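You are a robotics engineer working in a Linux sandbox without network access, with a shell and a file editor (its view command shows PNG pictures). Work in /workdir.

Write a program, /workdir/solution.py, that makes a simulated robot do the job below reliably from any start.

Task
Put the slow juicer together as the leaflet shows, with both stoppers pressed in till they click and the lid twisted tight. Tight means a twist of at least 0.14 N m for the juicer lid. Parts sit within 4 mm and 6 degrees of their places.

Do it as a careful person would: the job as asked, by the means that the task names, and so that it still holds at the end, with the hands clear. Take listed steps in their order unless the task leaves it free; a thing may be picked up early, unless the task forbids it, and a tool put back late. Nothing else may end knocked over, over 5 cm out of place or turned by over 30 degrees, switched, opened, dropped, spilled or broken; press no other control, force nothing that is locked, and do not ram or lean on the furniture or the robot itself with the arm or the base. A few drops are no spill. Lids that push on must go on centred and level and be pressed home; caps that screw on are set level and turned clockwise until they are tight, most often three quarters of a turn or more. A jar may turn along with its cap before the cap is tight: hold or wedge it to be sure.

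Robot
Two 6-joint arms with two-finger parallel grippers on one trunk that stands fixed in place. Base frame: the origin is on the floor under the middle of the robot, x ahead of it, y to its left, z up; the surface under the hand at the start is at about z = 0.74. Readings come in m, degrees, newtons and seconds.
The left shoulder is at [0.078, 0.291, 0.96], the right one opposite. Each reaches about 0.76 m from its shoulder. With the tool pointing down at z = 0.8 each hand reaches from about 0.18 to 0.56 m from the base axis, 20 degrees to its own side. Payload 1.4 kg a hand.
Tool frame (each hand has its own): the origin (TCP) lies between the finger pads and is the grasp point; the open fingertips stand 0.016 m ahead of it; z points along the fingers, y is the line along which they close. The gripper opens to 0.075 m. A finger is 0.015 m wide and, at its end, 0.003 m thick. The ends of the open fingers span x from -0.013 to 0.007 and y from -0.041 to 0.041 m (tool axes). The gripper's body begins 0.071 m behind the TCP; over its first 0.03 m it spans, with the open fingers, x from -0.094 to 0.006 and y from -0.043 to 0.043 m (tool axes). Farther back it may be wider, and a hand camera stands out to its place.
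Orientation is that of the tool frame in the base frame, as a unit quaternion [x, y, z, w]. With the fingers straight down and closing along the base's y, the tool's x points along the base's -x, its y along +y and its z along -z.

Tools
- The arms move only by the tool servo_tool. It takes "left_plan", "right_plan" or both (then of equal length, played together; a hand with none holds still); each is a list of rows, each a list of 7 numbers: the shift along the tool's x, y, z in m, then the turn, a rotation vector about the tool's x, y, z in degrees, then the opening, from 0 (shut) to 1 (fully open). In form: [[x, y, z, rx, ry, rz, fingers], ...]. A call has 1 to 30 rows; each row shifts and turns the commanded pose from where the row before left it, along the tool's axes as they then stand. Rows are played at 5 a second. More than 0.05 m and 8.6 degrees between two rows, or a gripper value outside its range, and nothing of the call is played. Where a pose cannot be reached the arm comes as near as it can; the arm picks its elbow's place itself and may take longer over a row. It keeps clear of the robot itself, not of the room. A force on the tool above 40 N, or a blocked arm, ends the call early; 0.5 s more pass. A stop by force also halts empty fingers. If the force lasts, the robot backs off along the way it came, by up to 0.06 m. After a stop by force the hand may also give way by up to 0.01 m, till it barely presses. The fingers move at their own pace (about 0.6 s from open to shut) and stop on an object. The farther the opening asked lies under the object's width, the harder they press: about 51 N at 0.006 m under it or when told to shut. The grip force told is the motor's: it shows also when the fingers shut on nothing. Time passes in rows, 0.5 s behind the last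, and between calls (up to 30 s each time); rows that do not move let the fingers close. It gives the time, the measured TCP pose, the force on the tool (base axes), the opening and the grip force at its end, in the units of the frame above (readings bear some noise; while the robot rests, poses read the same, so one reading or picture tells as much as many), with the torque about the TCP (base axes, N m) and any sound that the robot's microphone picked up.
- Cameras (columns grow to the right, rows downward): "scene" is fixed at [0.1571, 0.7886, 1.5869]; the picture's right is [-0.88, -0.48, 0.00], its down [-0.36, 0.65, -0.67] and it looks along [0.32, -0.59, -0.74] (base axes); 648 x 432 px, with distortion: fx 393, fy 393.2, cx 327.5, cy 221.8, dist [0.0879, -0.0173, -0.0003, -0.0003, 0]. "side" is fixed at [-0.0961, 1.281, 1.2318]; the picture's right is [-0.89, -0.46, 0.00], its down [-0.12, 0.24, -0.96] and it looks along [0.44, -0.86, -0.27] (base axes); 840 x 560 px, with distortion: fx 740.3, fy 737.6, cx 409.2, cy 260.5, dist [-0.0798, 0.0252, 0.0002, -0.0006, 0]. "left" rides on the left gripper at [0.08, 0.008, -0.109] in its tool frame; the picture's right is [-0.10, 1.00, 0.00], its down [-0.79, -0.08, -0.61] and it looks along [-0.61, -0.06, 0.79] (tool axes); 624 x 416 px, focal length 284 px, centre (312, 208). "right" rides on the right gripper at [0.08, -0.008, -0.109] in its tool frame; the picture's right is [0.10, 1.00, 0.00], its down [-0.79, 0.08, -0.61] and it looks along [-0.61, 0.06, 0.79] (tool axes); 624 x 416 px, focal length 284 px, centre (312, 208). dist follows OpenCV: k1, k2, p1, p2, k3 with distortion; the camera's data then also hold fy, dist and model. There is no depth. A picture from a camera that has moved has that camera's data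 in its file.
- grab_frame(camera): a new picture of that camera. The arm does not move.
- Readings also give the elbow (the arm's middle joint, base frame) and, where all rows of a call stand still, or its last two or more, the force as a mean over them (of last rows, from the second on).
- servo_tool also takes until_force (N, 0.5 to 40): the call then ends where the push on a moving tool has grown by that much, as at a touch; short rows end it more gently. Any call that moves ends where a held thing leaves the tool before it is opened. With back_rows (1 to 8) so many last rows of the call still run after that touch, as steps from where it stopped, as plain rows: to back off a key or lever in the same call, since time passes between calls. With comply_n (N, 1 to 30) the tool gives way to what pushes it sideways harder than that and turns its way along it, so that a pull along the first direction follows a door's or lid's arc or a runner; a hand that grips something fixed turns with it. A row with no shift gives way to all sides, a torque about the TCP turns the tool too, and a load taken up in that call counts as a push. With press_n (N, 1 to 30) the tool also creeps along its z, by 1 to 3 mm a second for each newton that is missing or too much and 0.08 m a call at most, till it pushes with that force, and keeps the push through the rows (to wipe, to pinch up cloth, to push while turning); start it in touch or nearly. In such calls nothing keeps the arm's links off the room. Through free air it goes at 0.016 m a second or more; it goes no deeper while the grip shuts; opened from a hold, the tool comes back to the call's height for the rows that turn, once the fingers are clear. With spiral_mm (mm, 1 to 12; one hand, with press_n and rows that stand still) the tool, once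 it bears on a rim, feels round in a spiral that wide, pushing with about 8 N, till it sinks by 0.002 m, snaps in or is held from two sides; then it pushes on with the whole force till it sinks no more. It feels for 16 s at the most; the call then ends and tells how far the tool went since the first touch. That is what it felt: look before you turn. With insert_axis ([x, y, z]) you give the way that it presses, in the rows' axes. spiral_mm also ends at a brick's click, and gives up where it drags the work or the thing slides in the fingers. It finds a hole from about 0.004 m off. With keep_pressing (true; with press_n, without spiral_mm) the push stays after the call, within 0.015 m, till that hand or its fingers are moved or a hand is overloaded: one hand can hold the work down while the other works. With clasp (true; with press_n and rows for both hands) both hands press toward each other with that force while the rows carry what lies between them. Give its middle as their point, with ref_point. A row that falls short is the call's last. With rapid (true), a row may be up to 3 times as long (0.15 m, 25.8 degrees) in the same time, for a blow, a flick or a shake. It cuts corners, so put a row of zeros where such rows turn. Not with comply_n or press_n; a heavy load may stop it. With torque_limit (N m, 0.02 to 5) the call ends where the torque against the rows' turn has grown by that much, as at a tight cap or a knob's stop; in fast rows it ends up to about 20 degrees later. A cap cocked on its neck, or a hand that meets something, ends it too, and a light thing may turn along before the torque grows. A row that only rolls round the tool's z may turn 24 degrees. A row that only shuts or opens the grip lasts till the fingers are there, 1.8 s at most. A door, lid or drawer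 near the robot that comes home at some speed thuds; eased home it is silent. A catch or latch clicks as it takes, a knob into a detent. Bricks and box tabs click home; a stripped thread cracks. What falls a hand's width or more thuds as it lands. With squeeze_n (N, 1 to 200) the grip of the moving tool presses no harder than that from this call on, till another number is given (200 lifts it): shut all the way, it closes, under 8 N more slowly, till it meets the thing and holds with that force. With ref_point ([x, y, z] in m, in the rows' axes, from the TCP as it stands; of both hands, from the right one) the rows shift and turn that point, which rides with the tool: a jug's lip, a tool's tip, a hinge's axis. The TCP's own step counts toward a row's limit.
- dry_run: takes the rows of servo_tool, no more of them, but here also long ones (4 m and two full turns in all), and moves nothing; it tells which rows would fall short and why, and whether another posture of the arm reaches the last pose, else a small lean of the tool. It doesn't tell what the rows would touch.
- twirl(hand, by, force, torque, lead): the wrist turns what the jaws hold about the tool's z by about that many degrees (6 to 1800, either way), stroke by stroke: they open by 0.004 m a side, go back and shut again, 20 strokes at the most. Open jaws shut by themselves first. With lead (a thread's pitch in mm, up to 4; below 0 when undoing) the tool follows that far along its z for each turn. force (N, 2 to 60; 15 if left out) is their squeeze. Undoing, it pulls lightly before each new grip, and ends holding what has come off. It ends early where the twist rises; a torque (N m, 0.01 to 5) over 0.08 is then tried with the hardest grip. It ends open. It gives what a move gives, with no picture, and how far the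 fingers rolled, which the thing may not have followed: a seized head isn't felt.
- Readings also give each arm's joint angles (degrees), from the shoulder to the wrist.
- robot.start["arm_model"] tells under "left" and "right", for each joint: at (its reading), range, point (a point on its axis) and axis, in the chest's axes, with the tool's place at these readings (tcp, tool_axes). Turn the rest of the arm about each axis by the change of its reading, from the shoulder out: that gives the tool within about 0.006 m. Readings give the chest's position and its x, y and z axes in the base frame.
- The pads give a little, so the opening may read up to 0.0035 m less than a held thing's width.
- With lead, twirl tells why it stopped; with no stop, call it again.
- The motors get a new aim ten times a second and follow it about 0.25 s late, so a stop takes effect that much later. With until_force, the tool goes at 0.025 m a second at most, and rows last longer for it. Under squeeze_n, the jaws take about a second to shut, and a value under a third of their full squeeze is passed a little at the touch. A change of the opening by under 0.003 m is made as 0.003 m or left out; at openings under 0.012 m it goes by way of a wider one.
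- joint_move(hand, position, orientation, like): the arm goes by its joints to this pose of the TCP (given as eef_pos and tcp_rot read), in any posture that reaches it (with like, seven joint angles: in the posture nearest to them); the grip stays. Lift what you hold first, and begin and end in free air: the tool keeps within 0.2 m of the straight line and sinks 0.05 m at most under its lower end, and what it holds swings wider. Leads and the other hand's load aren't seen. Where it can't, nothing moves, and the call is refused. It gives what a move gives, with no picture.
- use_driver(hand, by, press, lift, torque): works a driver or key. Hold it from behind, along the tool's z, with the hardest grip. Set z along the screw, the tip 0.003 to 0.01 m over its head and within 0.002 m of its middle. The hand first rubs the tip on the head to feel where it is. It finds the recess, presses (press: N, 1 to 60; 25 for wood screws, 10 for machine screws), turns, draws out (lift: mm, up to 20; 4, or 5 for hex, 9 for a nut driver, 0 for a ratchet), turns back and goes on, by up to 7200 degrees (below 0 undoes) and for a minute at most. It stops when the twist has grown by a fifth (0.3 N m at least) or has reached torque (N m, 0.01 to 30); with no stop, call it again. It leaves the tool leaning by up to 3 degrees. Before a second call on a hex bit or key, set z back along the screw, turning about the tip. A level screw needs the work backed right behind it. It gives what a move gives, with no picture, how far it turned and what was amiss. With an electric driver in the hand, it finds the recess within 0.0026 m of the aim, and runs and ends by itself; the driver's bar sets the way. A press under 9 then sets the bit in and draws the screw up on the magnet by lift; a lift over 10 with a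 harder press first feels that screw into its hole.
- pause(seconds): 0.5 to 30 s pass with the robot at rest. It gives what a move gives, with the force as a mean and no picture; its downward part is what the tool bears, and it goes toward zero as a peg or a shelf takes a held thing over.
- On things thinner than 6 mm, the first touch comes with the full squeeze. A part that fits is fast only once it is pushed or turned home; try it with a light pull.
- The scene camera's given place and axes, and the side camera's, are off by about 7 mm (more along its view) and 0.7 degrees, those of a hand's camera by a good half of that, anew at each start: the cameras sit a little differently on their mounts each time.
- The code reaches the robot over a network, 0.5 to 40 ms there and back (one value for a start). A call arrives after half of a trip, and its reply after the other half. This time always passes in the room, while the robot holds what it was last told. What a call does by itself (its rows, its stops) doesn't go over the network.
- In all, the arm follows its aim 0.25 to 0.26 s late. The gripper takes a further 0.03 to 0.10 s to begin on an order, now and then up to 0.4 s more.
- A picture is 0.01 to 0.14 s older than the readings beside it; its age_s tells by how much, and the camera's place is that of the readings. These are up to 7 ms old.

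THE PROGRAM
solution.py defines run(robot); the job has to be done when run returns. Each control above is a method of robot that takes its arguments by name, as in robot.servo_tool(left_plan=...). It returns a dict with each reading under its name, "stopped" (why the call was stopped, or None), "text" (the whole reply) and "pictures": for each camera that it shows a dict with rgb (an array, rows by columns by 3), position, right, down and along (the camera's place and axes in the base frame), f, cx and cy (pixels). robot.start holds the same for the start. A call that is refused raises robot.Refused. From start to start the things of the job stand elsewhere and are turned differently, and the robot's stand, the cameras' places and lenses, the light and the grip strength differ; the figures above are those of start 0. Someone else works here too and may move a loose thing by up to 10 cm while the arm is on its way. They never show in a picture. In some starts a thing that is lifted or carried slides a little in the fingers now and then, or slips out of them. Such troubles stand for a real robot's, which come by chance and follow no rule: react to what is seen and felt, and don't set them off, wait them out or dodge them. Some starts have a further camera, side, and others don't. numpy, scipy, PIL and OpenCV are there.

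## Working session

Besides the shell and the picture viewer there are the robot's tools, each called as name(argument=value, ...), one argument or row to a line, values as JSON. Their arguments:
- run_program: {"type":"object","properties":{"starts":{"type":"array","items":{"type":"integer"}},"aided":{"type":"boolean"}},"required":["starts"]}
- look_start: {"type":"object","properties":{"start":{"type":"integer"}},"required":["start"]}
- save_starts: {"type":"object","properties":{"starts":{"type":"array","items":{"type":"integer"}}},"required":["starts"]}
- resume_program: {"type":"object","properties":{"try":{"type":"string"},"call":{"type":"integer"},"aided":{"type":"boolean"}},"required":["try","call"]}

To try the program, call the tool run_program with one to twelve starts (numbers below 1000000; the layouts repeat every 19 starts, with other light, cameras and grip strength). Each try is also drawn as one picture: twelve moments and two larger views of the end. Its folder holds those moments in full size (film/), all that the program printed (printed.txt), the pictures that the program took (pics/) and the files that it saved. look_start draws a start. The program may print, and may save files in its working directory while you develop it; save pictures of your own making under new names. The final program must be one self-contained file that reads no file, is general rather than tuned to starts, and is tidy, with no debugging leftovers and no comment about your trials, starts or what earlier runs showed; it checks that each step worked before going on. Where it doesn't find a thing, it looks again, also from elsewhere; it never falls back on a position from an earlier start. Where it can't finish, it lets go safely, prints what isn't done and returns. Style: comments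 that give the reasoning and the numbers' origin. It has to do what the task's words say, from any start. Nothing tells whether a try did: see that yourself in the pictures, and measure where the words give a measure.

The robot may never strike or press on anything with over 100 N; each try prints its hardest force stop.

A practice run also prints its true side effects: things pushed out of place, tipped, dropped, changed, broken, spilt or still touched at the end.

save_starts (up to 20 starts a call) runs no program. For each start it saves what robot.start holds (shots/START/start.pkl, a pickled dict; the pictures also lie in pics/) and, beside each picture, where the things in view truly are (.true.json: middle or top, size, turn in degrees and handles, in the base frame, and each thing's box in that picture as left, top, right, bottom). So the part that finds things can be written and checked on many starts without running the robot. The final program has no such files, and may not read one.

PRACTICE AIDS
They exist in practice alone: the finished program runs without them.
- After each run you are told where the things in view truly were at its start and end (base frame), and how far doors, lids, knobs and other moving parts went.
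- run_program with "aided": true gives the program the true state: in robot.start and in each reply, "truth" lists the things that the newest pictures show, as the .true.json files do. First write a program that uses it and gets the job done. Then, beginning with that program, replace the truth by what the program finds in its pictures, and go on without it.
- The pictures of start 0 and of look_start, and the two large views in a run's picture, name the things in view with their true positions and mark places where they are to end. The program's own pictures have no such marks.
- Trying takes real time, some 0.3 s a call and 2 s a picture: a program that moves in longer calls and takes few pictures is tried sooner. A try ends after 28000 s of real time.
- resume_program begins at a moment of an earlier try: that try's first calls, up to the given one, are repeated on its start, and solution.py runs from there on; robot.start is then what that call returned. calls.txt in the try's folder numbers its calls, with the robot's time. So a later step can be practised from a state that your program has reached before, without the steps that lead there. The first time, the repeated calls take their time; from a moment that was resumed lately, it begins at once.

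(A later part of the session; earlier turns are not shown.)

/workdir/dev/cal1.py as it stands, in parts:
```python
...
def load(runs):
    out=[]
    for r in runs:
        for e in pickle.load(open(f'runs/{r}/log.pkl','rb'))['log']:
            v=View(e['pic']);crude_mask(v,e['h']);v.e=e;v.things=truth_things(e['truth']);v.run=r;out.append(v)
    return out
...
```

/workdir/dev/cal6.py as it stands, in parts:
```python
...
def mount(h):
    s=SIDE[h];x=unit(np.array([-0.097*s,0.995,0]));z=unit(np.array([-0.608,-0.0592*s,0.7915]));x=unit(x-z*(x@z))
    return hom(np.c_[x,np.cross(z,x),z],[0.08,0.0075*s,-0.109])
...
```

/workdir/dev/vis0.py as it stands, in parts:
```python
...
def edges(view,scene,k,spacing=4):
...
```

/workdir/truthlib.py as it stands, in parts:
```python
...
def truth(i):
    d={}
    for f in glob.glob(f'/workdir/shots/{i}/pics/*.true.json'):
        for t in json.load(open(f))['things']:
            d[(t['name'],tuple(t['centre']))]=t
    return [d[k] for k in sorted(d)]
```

View /workdir/tmp/a.png

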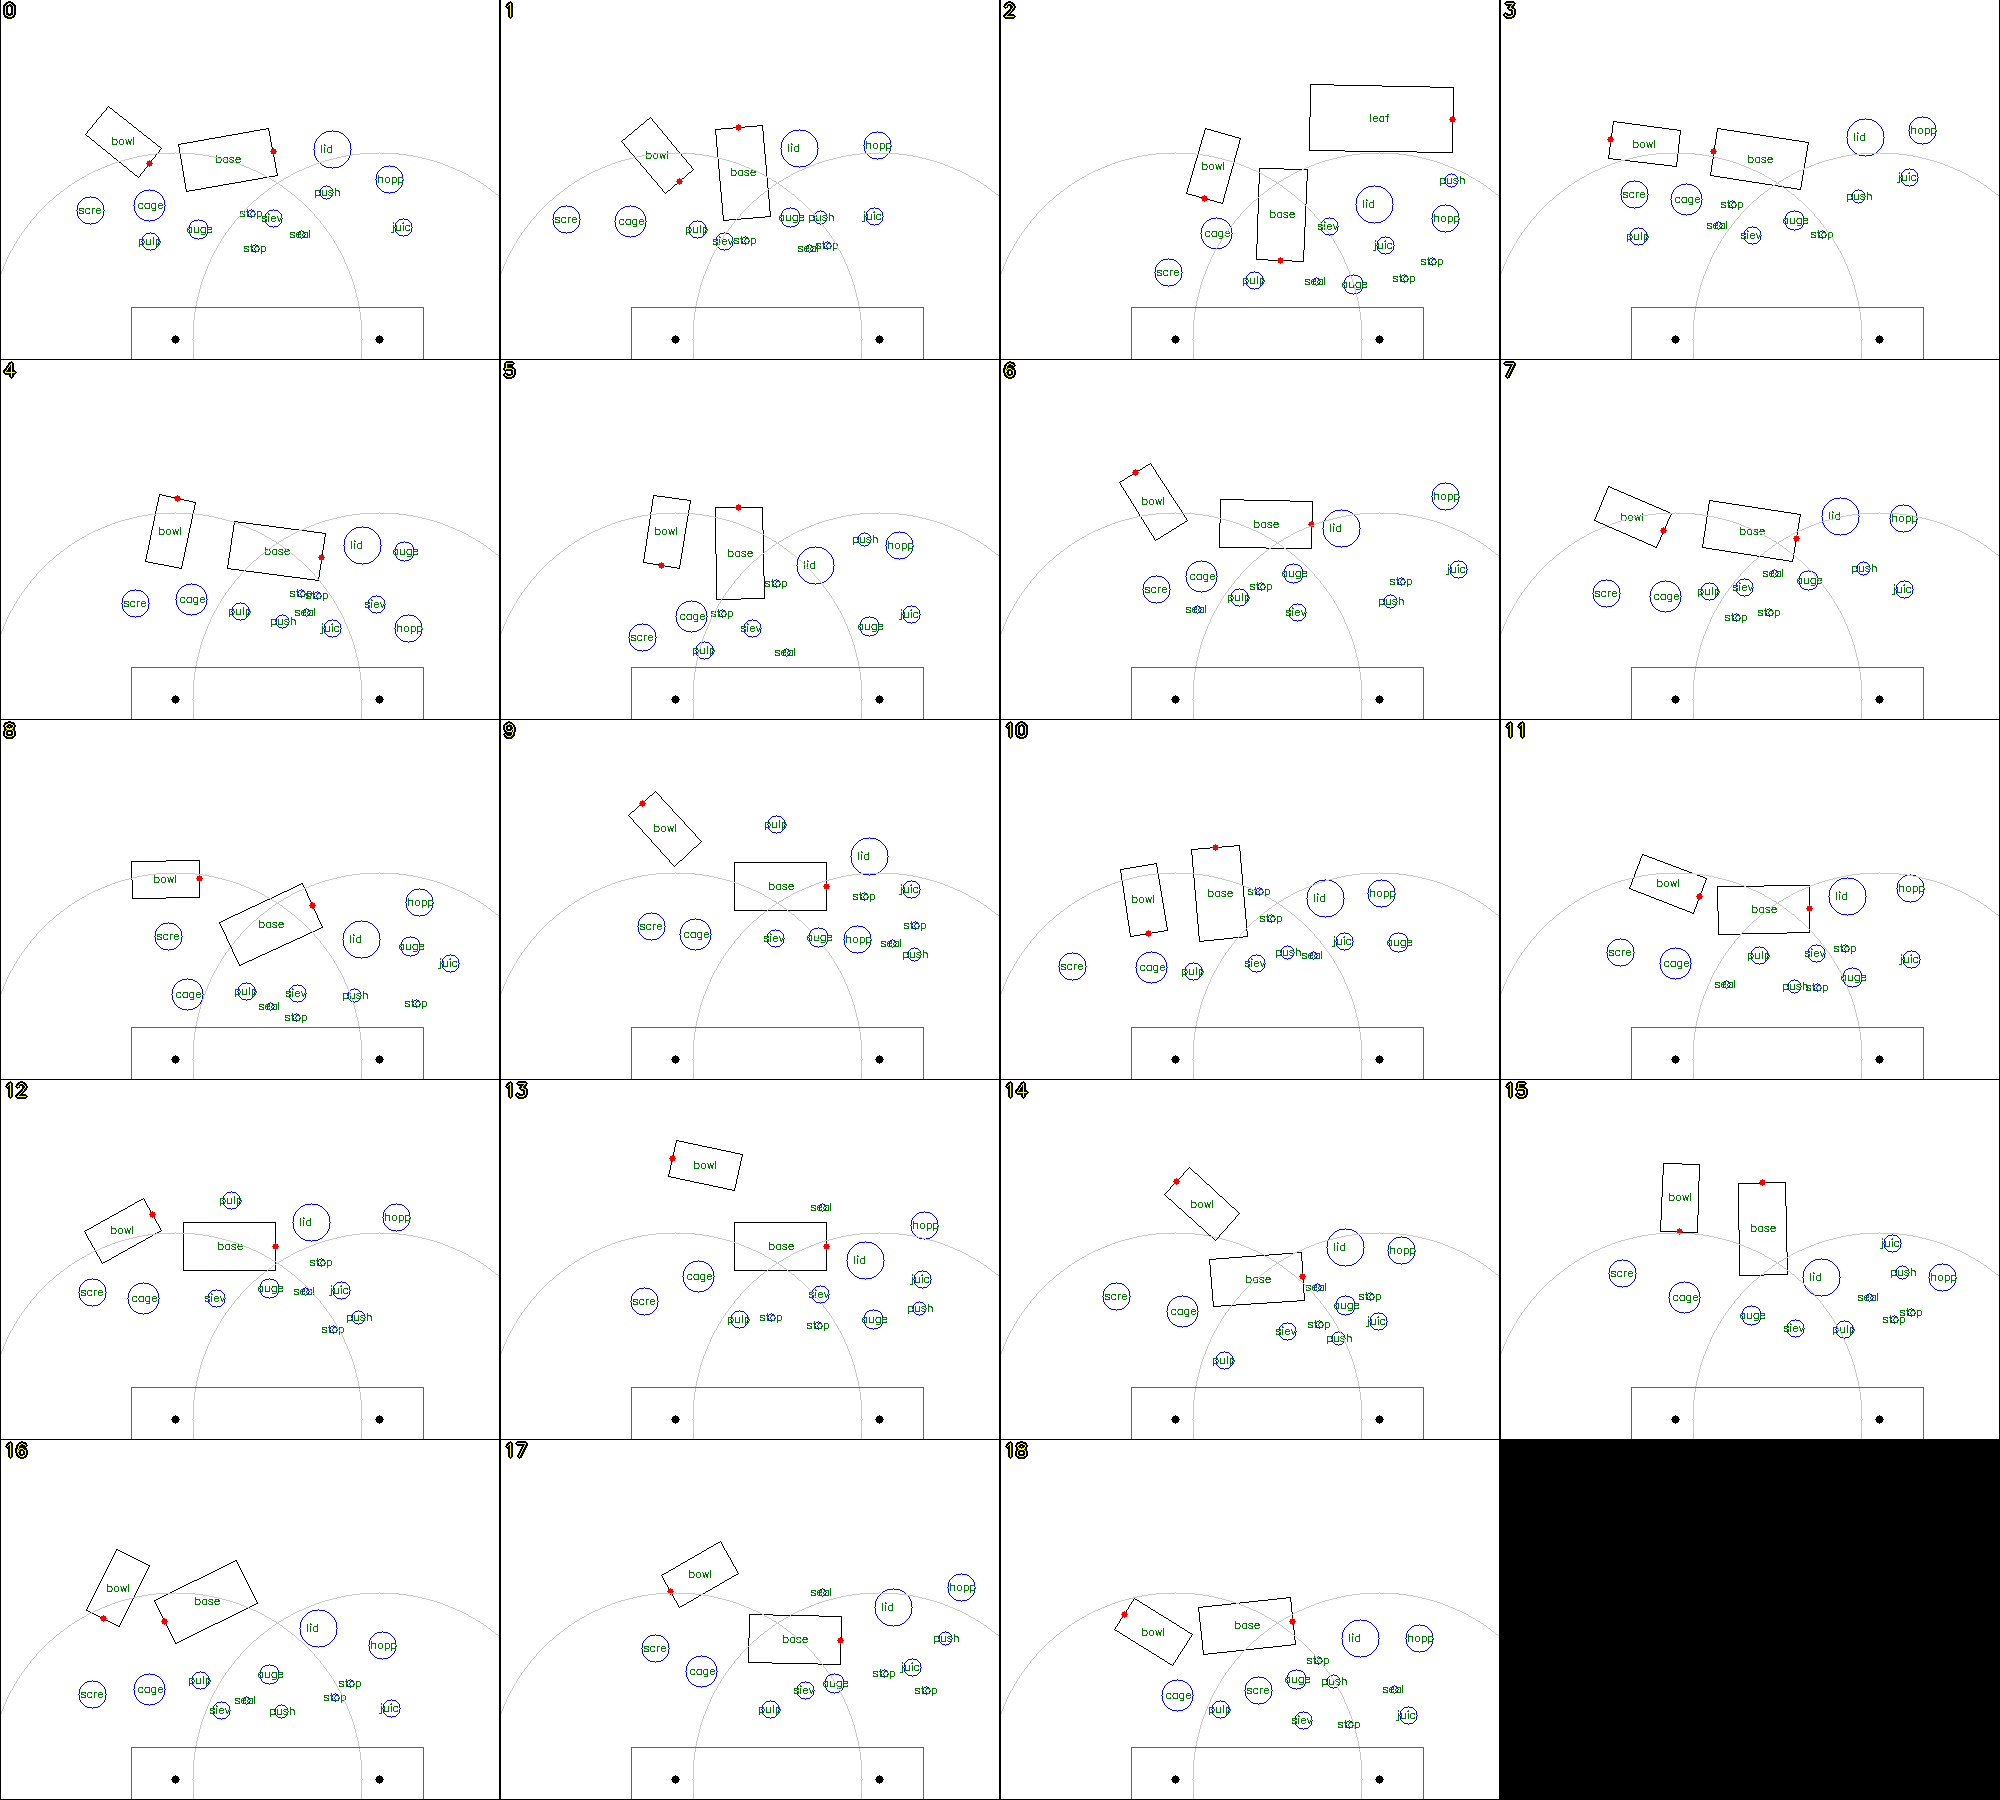

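```bash
mkdir -p /workdir/src && cd /workdir/src && cat > a_math.py <<'E'
"""Puts the slow juicer together in the leaflet's order."""
import cv2
import numpy as np
from numpy.linalg import inv, norm
from scipy.sparse.csgraph import dijkstra
from scipy.spatial.transform import Rotation

MM = 0.001
DEG = np.pi / 180
TABLE = 0.74  # height of the table top, from the task
X, Y, Z = 0, 1, 2


class Trouble(Exception):
    """A step didn't come out as it should."""


# ---------------------------------------------------------------------------
# Poses are 4 x 4 matrices. All helpers also take stacks of them.
# ---------------------------------------------------------------------------

def shift(x=0.0, y=0.0, z=0.0):
    offset = np.stack(np.broadcast_arrays(x, y, z), -1)
    pose = np.zeros(offset.shape[:-1] + (4, 4)) + np.eye(4)
    pose[..., :3, 3] = offset
    return pose


def turn(axis, angle):
    pose = np.zeros(np.shape(angle) + (4, 4)) + np.eye(4)
    i, j = (axis + 1) % 3, (axis + 2) % 3
    pose[..., i, i] = pose[..., j, j] = np.cos(angle)
    pose[..., j, i], pose[..., i, j] = np.sin(angle), -np.sin(angle)
    return pose


def frame(axes, origin):
    pose = shift(*origin)
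    pose[:3, :3] = Rotation.from_matrix(axes).as_matrix()
    return pose


def nudge(step):
    """The pose for six numbers: a shift and a rotation vector."""
    pose = shift(*np.moveaxis(step[..., :3], -1, 0))
    pose[..., :3, :3] = Rotation.from_rotvec(np.array(step[..., 3:])).as_matrix()
    return pose


def step_between(a, b):
    """The six numbers that lead from pose a to pose b, in a's axes."""
    pose = inv(a) @ b
    return np.concatenate([pose[..., :3, 3], Rotation.from_matrix(pose[..., :3, :3]).as_rotvec()], -1)


def between(a, b, shares):
    return a @ nudge(np.multiply.outer(shares, step_between(a, b)))


def apply(pose, points):
    moved = np.asarray(points) @ np.swapaxes(pose[..., :3, :3], -1, -2)
    return moved + (pose[..., :3, 3] if np.ndim(points) == 1 else pose[..., None, :3, 3])


def unit(v):
    return v / np.maximum(norm(v, axis=-1, keepdims=True), 1e-12)


def wrap(angle, period=2 * np.pi):
    return (angle + period / 2) % period - period / 2


def yaw_of(pose):
    return np.arctan2(pose[1, 0] - pose[0, 1], pose[0, 0] + pose[1, 1])


def lean_of(pose):
    return np.arccos(np.clip(pose[2, 2], -1, 1))


def spread(across, up, lean, yaw):
    """Standard deviations of a pose, given in mm and degrees."""
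    return np.array([across * MM, across * MM, up * MM, lean * DEG, lean * DEG, yaw * DEG])


def tool_at(x, y, z, heading, tilt):
    """A tool pose with the fingers closing level, tilted from straight down toward the heading."""
    return shift(x, y, z) @ turn(Z, heading) @ turn(Y, np.pi - tilt)

E
cat > b_shapes.py <<'E'

# ---------------------------------------------------------------------------
# Shapes. They serve to predict edges in a picture and to keep clear of things.
# ---------------------------------------------------------------------------

# Brightness and two colour differences, so that a coloured edge stands out from a shadow's.
OPPONENT = np.array([[1 / 3, 1 / 3, 1 / 3], [0.7, -0.7, 0], [0.35, 0.35, -0.7]])
# The paints as the cameras show them (red, green, blue) where the table reads 0.5.
GREY, BLACK, RED, ORANGE, GREEN, WHITE, BROWN, MESH, STEEL, CLEAR = range(10)
PAINT = np.array([(.5, .5, .5), (.2, .2, .2), (.58, .14, .14), (.85, .5, .14), (.22, .55, .24),
                  (.82, .82, .79), (.42, .25, .14), (.42, .43, .45), (.4, .4, .4), (.5, .53, .52)]) @ OPPONENT.T


class Shape:
    """Turned surfaces and boxes, given in mm from the middle of the thing's foot."""
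    CELL = 0.5 * MM
    FAR = 0.06  # distances are worked out up to this far

    def __init__(self):
        self.cones, self.boxes, self.notches, self.fields = [], [], [], {}
        self.radius = self.height = 0.0

    def lathe(self, paint, *profile, x=0, sharp=True):
        """Turns a line of (radius, height) points about an upright axis. Only sharp ones give edges."""
        points = np.array(profile) * MM
        self.cones += [(x * MM, *a, *b, paint, sharp) for a, b in zip(points, points[1:])]
        self.radius = max(self.radius, abs(x) * MM + points[:, 0].max())
        self.height = max(self.height, points[:, 1].max())
        return self

    def box(self, paint, *spans):
        corners = np.sort(np.transpose(spans), 0) * MM
        self.boxes.append((corners, paint))
        self.radius = max(self.radius, norm(abs(corners[:, :2]).max(0)))
        self.height = max(self.height, corners[1, 2])
        return self

    def notch(self, *spans):
        self.notches.append(np.sort(np.transpose(spans), 0) * MM)
        return self

    def in_notch(self, points):
        inside = np.zeros(len(points), bool)
        for low, high in self.notches:
            inside |= np.all((points > low) & (points < high), -1)
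        return inside

    def ball(self):
        return np.array([0, 0, self.height / 2]), np.hypot(self.radius, self.height / 2)

    def cast(self, eye, rays):
        """Depth, paint, upward share of the normal and face number of each ray's first opaque hit."""
        hits = np.tile([np.inf, GREY, 0, -1], (len(rays), 1))

        def take(depth, valid, paint, upward, face):
            i = np.flatnonzero(valid & (depth > 0) & (depth < hits[:, 0]))
            if self.notches:
                i = i[~self.in_notch(eye + rays[i] * depth[i, None])]
            for column, value in enumerate((depth, paint, upward, face)):
                hits[i, column] = value[i] if np.ndim(value) else value

        dx, dy, dz = rays.T
        with np.errstate(all="ignore"):
            for face, (x, r0, z0, r1, z1, paint, _) in enumerate(self.cones):
                ex, ey = eye[0] - x, eye[1]
                if paint == CLEAR:
                    continue
                if z0 == z1:
                    t = (z0 - eye[2]) / dz
                    r = np.hypot(ex + t * dx, ey + t * dy)
                    take(t, (r - r0) * (r - r1) <= 0, paint, np.sign(eye[2] - z0), face)
                    continue
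                slope = (r1 - r0) / (z1 - z0)
                r_eye, dr = r0 + slope * (eye[2] - z0), slope * dz
                a, b = dx * dx + dy * dy - dr * dr, ex * dx + ey * dy - r_eye * dr
                root = np.sqrt(b * b - a * (ex * ex + ey * ey - r_eye * r_eye))
                for sign in (-1, 1):
                    t = (sign * root - b) / a
                    z = eye[2] + t * dz
                    take(t, (z - z0) * (z - z1) <= 0, paint, sign * slope / np.hypot(1, slope), face)
            for k, (corners, paint) in enumerate(self.boxes):
                t = (corners[:, None] - eye) / rays
                enter, axis = t.min(0).max(1), t.min(0).argmax(1)
                take(enter, enter < t.max(0).min(1), paint, -np.sign(dz) * (axis == Z), 100 + 3 * k + axis)
        return hits

    def outline(self, eye, spacing):
        """Points, tangents and paints along all rims, box edges and the sides as seen from the eye."""
        pieces, rims = [], {}

        def line(a, b, paint):
            n = int(np.ceil(norm(b - a) / spacing))
            points = a + np.outer((np.arange(n) + 0.5) / n, b - a)
            pieces.append(np.c_[points, np.tile([*unit(b - a), paint], (n, 1))])

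        for x, r0, z0, r1, z1, paint, sharp in self.cones:
            if not sharp:
                continue
            rims.setdefault((x, r0, z0), paint)
            rims.setdefault((x, r1, z1), paint)
            if z0 != z1:
                cosine = (r0 + (r1 - r0) / (z1 - z0) * (eye[2] - z0)) / np.hypot(eye[0] - x, eye[1])
                for sign in (-1, 1) if abs(cosine) < 0.95 else ():
                    angle = np.arctan2(eye[1], eye[0] - x) + sign * np.arccos(cosine)
                    out = np.array([np.cos(angle), np.sin(angle), 0])
                    line([x, 0, z0] + r0 * out, [x, 0, z1] + r1 * out, paint)
        for (x, r, z), paint in rims.items():
            angle = np.linspace(0, 2 * np.pi, int(np.ceil(2 * np.pi * r / spacing)), endpoint=False)
            c, s, one = np.cos(angle), np.sin(angle), np.ones_like(angle)
            pieces.append(np.c_[x + r * c, r * s, z * one, -s, c, 0 * one, paint * one])
        for corners, paint in self.boxes:
            for pick in np.ndindex(2, 2, 2):
                for axis in np.flatnonzero(np.array(pick) == 0):
                    start = corners[pick, range(3)]
                    line(start, np.where(np.arange(3) == axis, corners[1], start), paint)
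        table = np.vstack(pieces)
        table = table[~self.in_notch(table[:, :3])]
        return table[:, :3], table[:, 3:6], table[:, 6].astype(int)

    def distance(self, points):
        """How far the points are from the surface; turned surfaces are looked up by radius and height."""
        if self.cones and not self.fields:
            size = ((np.array([self.height + 2 * self.FAR, self.radius + self.FAR])) / self.CELL).astype(int)
            for axis in {cone[0] for cone in self.cones}:
                drawing = np.ones(size, np.uint8)
                for _, *ends, _, _ in (cone for cone in self.cones if cone[0] == axis):
                    cells = np.round((np.reshape(ends, (2, 2)) + [0, self.FAR]) / self.CELL).astype(int)
                    cv2.line(drawing, *map(tuple, cells.tolist()), 0)
                self.fields[axis] = cv2.distanceTransform(drawing, cv2.DIST_L2, 5) * self.CELL
        nearest = np.full(len(points), self.FAR)
        for axis, field in self.fields.items():
            row = np.clip((points[:, 2] + self.FAR) / self.CELL + 0.5, 0, field.shape[0] - 1)
            column = np.minimum(np.hypot(points[:, 0] - axis, points[:, 1]) / self.CELL + 0.5, field.shape[1] - 1)
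            nearest = np.minimum(nearest, field[row.astype(int), column.astype(int)])
        for (low, high), _ in self.boxes:
            nearest = np.minimum(nearest, norm(points - np.clip(points, low, high), axis=1))
        return nearest


def make_shapes():
    """The parts' sizes, from fitting these very shapes to close pictures of them from all sides."""
    def cup(paint):
        return (Shape().lathe(paint, (25, 0), (28.35, 85), (25.3, 85))
                .lathe(paint, (25.3, 85), (22.5, 3), (0, 3), sharp=False))

    # On base and bowl, -x is the pulp side with the wide spout and +x the juice side.
    base = (Shape().box(BLACK, (-134, 134), (-68.8, 68.8), (0, 9.9))
            .lathe(RED, (59.7, 9.9), (59.7, 116.2))
            .lathe(BLACK, (59.7, 116.2), (59.7, 131.9), (55.5, 131.9), (55.5, 125), (6.9, 125))
            .lathe(STEEL, (6.9, 125), (6.9, 135.2), (5.2, 135.2), (5.2, 157), (0, 157)))
    bowl = Shape().lathe(CLEAR, (54, 0), (54, 58), (51.2, 58)).lathe(CLEAR, (51.2, 3), (9, 3), sharp=False)
    cage = (Shape().lathe(WHITE, (49.3, 53), (49.3, 66), (45.3, 66), (45.3, 53), (49.3, 53))
            .lathe(WHITE, (49.4, 0), (49.4, 7.8), (44.3, 7.8), (44.3, 0)))
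    for side, spout in ((-1, 16.7), (1, 11.6)):
        base.lathe(BLACK, (31.4, 9.9), (31.4, 15.9), (27.4, 15.9), (27.4, 9.9), x=98.6 * side)
        base.notch((40 * side, 70 * side), (-spout - 2.5, spout + 2.5), (125.3, 140))
        bowl.box(BLACK, (53 * side, 99.4 * side), (-spout, spout), (0, 18.9))
        bowl.lathe(BLACK, (11.9, 18.9), (11.9, 27.3), (8.1, 27.3), (8.1, 18.9), x=79.9 * side)
        cage.box(WHITE, (45.2 * side, 48.3 * side), (-3.9, 3.9), (7.8, 53))
        cage.box(ORANGE, (-3.9, 3.9), (45.2 * side, 48.3 * side), (7.8, 53))
    return {
        "base": base, "bowl": bowl, "cage": cage, "pulp cup": cup(BLACK), "juice cup": cup(CLEAR),
        "sieve": (Shape().lathe(MESH, (18.3, 0), (20.6, 13.8))
                  .lathe(GREEN, (20.6, 13.8), (28.8, 13.8), (28.8, 25), (25.2, 25), (20.5, 13.9))
                  .lathe(MESH, (20.5, 13.9), (17.3, 1), (0, 1), sharp=False)),
        "seal": Shape().lathe(ORANGE, (13.9, 0), (13.9, 7.6), (7.7, 7.6), (7.7, 0)),
        "screen": (Shape().lathe(BLACK, (29.4, 0), (29.4, 5)).lathe(MESH, (29.4, 5), (42.9, 63.9))
                   .lathe(BLACK, (42.9, 63.9), (43, 78), (39.3, 78))
                   .lathe(BLACK, (39.3, 78), (39.3, 63.9), (27.4, 5), (16, 5), sharp=False)),
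        "auger": (Shape().lathe(BROWN, (20.8, 0), (20.8, 5))
                  .lathe(BROWN, (20.8, 5), (29, 45), (27, 54), (8.8, 68), sharp=False)
                  .lathe(BROWN, (8.8, 68), (8.8, 86), (7, 88), (0, 88))),
        "stopper": Shape().lathe(ORANGE, (7, 0), (7, 6.3), (11.7, 6.3), (11.7, 18.3), (10.6, 20), (0, 20)),
        "lid": (Shape().lathe(BLACK, (58, 0), (58, 12.7), (54.1, 12.7), (54.1, 0))
                .lathe(CLEAR, (50.7, 12.7), (50.7, 39.7), (21.2, 57.8), (21.2, 105), (18, 105))),
        "hopper": (Shape().lathe(RED, (25, 0), (25, 15.4), (42.3, 33.3), (42.3, 44), (38.6, 44))
                   .lathe(RED, (38.6, 44), (38.6, 35), (19, 15.4), (19, 0), sharp=False)),
        "pusher": Shape().lathe(BLACK, (16.6, 0), (16.6, 52), (21.9, 52), (21.9, 55.5), (11.8, 55.5),
                                (11.8, 91.2), (8.9, 96), (0, 96)),
        # The robot's own slab and mast, measured in the room cameras' pictures, from table height.
        "stand": (Shape().box(BLACK, (-85, 155), (-435, 435), (58, 130))
                  .box(BLACK, (-85, -15), (-35, 35), (130, 900))),
    }


SHAPES = make_shapes()

E
cat > c_arm.py <<'E'

# ---------------------------------------------------------------------------
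# The arms: geometry, and the errors that lie between their readings and the truth.
# ---------------------------------------------------------------------------

# Lengths and joint ranges are those of robot.start["arm_model"], the ranges less about 3 degrees.
UPPER_ARM, FOREARM, FOREARM_SET, WRIST = 0.264, 0.245, 0.06, 0.074
TOOL = shift(0.0437, 0, 0.1664)
JOINT_LOW = np.array([-145, -85, 22, -86, 5, -115]) * DEG  # 22: the elbow is straight at 14 degrees
JOINT_HIGH = np.array([170, 115, 172, 86, 175, 115]) * DEG
FULL_GAP = 0.075

# A finger in slices, in mm and tool axes, as measured in the hand's own picture:
# z, lowest x, highest x, and its thickness at those two.
FINGER = np.array([(16.5, -6, 5.5, 2.4, 2.4), (1.5, -19, 6, 3, 5.2), (-11, -31, 6, 3, 7.4), (-38, -57, 6, 4, 19),
                   (-46, -68, 7, 6, 22.5), (-56, -94, 7.7, 22.7, 22.7), (-66, -94, 7.7, 22.7, 22.7)]) * MM
# Its outline in that picture (x, distance from the pad's face, z), for finding the camera's mount.
FINGER_OUTLINE = np.array([(-55.8, 3, -37.5), (-24.4, 0.5, -4.3), (-6.1, 0.1, 16.1), (5, 0.2, 16.7), (6, 2.4, 15.9),
                           (5.8, 5.2, 1.5), (6, 7.4, -11.3), (5.5, 22.1, -45.4), (7.7, 22.7, -54)]) * MM
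CARRIAGE = np.array([(x, y, z) for x in (-94, 7) for y in (-52, 52) for z in (-101, -66)]) * MM


def finger_slices(gap, levels=FINGER[:, 0]):
    """Corners of the fingers' slices: (finger, slice, corner, xyz)."""
    x0, x1, t0, t1 = (np.interp(-levels, -FINGER[:, 0], column) for column in FINGER.T[1:])
    one = np.array([(x0, 0 * t0, levels), (x1, 0 * t1, levels), (x1, t1, levels), (x0, t0, levels)])
    one = one.transpose(2, 0, 1) + [0, gap / 2, 0]
    return np.array([one, one * [1, -1, 1]])


def hand_balls(gap):
    """The hand as balls (x, y, z, radius) in tool axes; dense and small at the fingertips."""
    balls = []
    for finger in finger_slices(gap, np.array([16.5, 12, 7, 1.5, -5, -12, -20, -29, -38, -47, -56, -65]) * MM):
        for corners in finger:
            spacing = 0.007 + 0.14 * (FINGER[0, 0] - corners[0, 2])
            for a, b in zip(corners, np.roll(corners, -1, 0)):
                n = int(np.ceil(norm(b - a) / spacing))
                balls += [(*(a + (b - a) * i / n), 0) for i in range(n)]
    balls += [(x, y, -0.083, 0.018) for x in (-0.08, -0.056, -0.032, -0.008) for y in np.linspace(-0.036, 0.036, 4)]
    balls += [(-0.0437, 0, z, 0.031) for z in (-0.11, -0.135, -0.16, -0.18)]  # the gripper's motor
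    balls += [(x, 0, -0.128, 0.009) for x in np.arange(-0.005, 0.075, 0.012)]  # the camera's boom
    return np.array(balls + [(0.089, 0, -0.121, 0.021)])  # the camera


# Balls on the links: link number, place in that link's axes, radius.
LINK_BALLS = np.array([(0, 0, 0, -0.06, 0.045), (1, 0, 0, 0, 0.05), (2, 0, 0, 0, 0.05), (3, 0, 0, 0, 0.04)]
                      + [(1, 0, 0, z, 0.038) for z in (0.055, 0.105, 0.16, 0.21)]
                      + [(2, -FOREARM_SET, 0, z, 0.036) for z in (0.03, 0.075, 0.12, 0.16, 0.2)]
                      + [(3, -0.047, 0, WRIST, 0.037), (3, -0.03, 0, 0.03, 0.03)])


class Arm:
    """One arm. Its share of the world's state vector holds the errors of its readings."""
    # Joint offsets, pose of the foot, sag per N m, camera mount, and what is left at any one posture.
    OFFSET, FOOT, SAG, MOUNT, LOCAL = slice(0, 6), slice(6, 12), slice(12, 18), slice(18, 24), slice(24, 30)
    # Their means and spreads, from comparing readings with pictures of known things.
    MEAN = np.r_[np.zeros(10), -0.7 * DEG, 0, np.array([0, 0.03, 0.07, 0.3, 0.5, 0]) * DEG, np.zeros(12)]
    SPREAD = np.r_[np.array([0.6, 0.7, 0.8, 2.2, 1.5, 3.2]) * DEG, spread(7, 7, 0.5, 0.3),
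                   np.array([0.01, 0.04, 0.08, 0.2, 0.3, 0.01]) * DEG, spread(3, 5, 0.3, 0.3),
                   spread(0.6, 0.6, 0.2, 0.2)]

    def __init__(self, world, name):
        self.world, self.name = world, name
        self.side = 1 if name == "left" else -1
        self.shoulder = np.array([0.06, 0.3 * self.side, 0.96])
        self.state = world.enlarge(self.MEAN, self.SPREAD)
        right = unit(np.array([-0.097 * self.side, 0.995, 0]))
        along = unit(np.array([-0.608, -0.0592 * self.side, 0.7915]))
        self.mount = frame(np.c_[right, np.cross(along, right), along], (0.08, 0.0075 * self.side, -0.109))
        self.read(world.robot.start)
        self.aim, self.opening = self.reading, FULL_GAP
        self.q_seen = self.q
        self.load = None

    def read(self, reply):
        axes = Rotation.from_quat(reply[self.name + "_tcp_rot"]).as_matrix()
        self.reading = frame(axes, reply[self.name + "_eef_pos"])
        self.q = self.solve(self.reading)[0]
        self.gap = reply[self.name + "_finger_gap"]
        self.force = np.array(reply[self.name + "_wrist_force"])

    def links(self, q):
        """Frames of the six links and the tool, by the arm's drawing."""
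        q, side = np.moveaxis(q, -1, 0), self.side
        frames = [shift(*self.shoulder) @ turn(Z, -side * q[0])]
        for link in (shift(0.02) @ turn(Y, q[1]), shift(z=UPPER_ARM) @ turn(Y, q[2]),
                     shift(-FOREARM_SET, 0, FOREARM) @ turn(Y, q[3]),
                     shift(z=WRIST) @ turn(X, side * (np.pi / 2 - q[4])), turn(Z, -side * q[5]), TOOL):
            frames.append(frames[-1] @ link)
        return frames

    def solve(self, tool):
        """Joint angles for a tool pose (elbow up), and how far they stay from their limits."""
        wrist = tool @ inv(TOOL)
        x, y, z = np.moveaxis(wrist[..., :3, 3] - self.shoulder, -1, 0)
        bearing = np.arctan2(y, x)
        axes = turn(Z, -bearing) @ wrist
        pitch = wrap(np.arctan2(axes[..., 0, 2], axes[..., 2, 2]) - 0.75 * np.pi) + 0.75 * np.pi
        out, up = np.hypot(x, y) - 0.02 - WRIST * np.sin(pitch), z - WRIST * np.cos(pitch)
        forearm = np.hypot(FOREARM, FOREARM_SET)
        bend = np.arccos(np.clip((out ** 2 + up ** 2 - UPPER_ARM ** 2 - forearm ** 2) / (2 * UPPER_ARM * forearm), -1, 1))
        lift = np.arctan2(out, up) - np.arctan2(forearm * np.sin(bend), UPPER_ARM + forearm * np.cos(bend))
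        elbow = bend + np.arctan2(FOREARM_SET, FOREARM)
        q = np.stack([-self.side * bearing, lift, elbow, pitch - lift - elbow,
                      np.pi / 2 + self.side * np.arcsin(np.clip(axes[..., 1, 2], -1, 1)),
                      -self.side * np.arctan2(axes[..., 1, 0], axes[..., 1, 1])], -1)
        return q, np.minimum(q - JOINT_LOW, JOINT_HIGH - q).min(-1)

    def joint_error(self, q, errors):
        """The joints' offsets, and their sag under the links' weight (kg and places fitted to pictures)."""
        frames, torque = self.links(q), np.zeros(np.shape(q))
        for link, mass, place in ((1, 1.4, (0, 0, 0.13)), (2, 0.98, (-0.05, 0, 0.12)),
                                  (3, 0.47, (0, 0, 0.06)), (5, 1.0, (0.01, 0, 0.07))):
            for joint in range(1, min(link, 4) + 1):
                axis = frames[joint][..., :3, Y] if joint < 4 else -self.side * frames[joint][..., :3, X]
                lever = apply(frames[link], place) - frames[joint][..., :3, 3]
                torque[..., joint] += 9.81 * mass * np.cross(lever, axis)[..., Z]
        return errors[..., self.OFFSET] + errors[..., self.SAG] * torque

    def foot(self, errors):
        return shift(*self.shoulder) @ nudge(errors[..., self.FOOT]) @ shift(*-self.shoulder)

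    def true_links(self, q, state=None):
        errors = (self.world.state if state is None else state)[..., self.state]
        frames = self.foot(errors) @ np.array(self.links(q + self.joint_error(q, errors)))
        frames[-1] = frames[-1] @ nudge(errors[..., self.LOCAL])
        return frames

    def pose(self, state=None):
        """Where the tool truly is."""
        return self.true_links(self.q, state)[-1]

    def joints_for(self, tool):
        """The joint readings at which the tool truly has this pose, and their room to the limits."""
        errors = self.world.state[self.state]
        q, room = self.solve(inv(self.foot(errors)) @ tool @ inv(nudge(errors[self.LOCAL])))
        q = q - self.joint_error(q, errors)
        return q, np.minimum(np.minimum(q - JOINT_LOW, JOINT_HIGH - q).min(-1), room + 4 * DEG * (q[..., 2] > 0.6))

    def link_balls(self, frames):
        places = [apply(frames[int(ball[0])], ball[1:4]) for ball in LINK_BALLS]
        return np.stack(places, -2), LINK_BALLS[:, 4]

    def balls(self):
        """The whole arm, coarsely, where it stands."""
        frames, hand = self.true_links(self.q), hand_balls(self.gap)
        hand = np.vstack([hand[hand[:, 3] > 0], [(-0.03, 0, -0.04, 0.055), (0, 0, 0, 0.012 + self.gap / 2)]])
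        places, radii = self.link_balls(frames)
        return np.vstack([places, apply(frames[-1], hand[:, :3])]), np.r_[radii, hand[:, 3]]

E
cd /workdir; python3 - <<'E'
import pickle,json,numpy as np
s=pickle.load(open('shots/0/start.pkl','rb'))
for j in s['arm_model']['left']['joints'] if 'joints' in s['arm_model']['left'] else [s['arm_model']['left']]: print(j)
print(s['pictures']['scene'].keys(), s['pictures']['left'].keys())
E
ls runs/007_start5/pics | head -4
```

```text
{'at': [26.37, 7.82, 0.0, 90.64, 81.52, 90.18, 26.2], 'range': [[-148.0, 173.0], [-88.0, 118.0], [0.0, 0.0], [2.0, 175.0], [-88.0, 88.0], [2.0, 178.0], [-118.0, 118.0]], 'point': [[0.06, 0.3, -0.0409], [0.0779, 0.2911, 0.0], [0.0779, 0.2911, 0.0], [0.1101, 0.2751, 0.2615], [0.3351, 0.1636, 0.2849], [0.3705, 0.1461, 0.2109], [0.3352, 0.1637, 0.1756]], 'axis': [[0.0, 0.0, -1.0], [0.4441, 0.896, 0.0], [0.0, 0.0, 0.0], [0.4441, 0.896, 0.0], [0.4441, 0.896, 0.0], [0.896, -0.4441, 0.0005], [-0.0018, -0.0025, 1.0]], 'slides': [False, False, False, False, False, False, False], 'tcp': [0.2915, 0.1642, 0.0445], 'tool_axes': [[-1.0, 0.0029, -0.0018], [0.0029, 1.0, 0.0026], [0.0018, 0.0025, -1.0]]}
dict_keys(['position', 'right', 'down', 'along', 'f', 'cx', 'cy', 'fy', 'dist', 'model', 'age_s', 'rgb']) dict_keys(['position', 'right', 'down', 'along', 'f', 'cx', 'cy', 'age_s', 'rgb'])
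000_left.json
000_left.png
000_right.json
000_right.png
```

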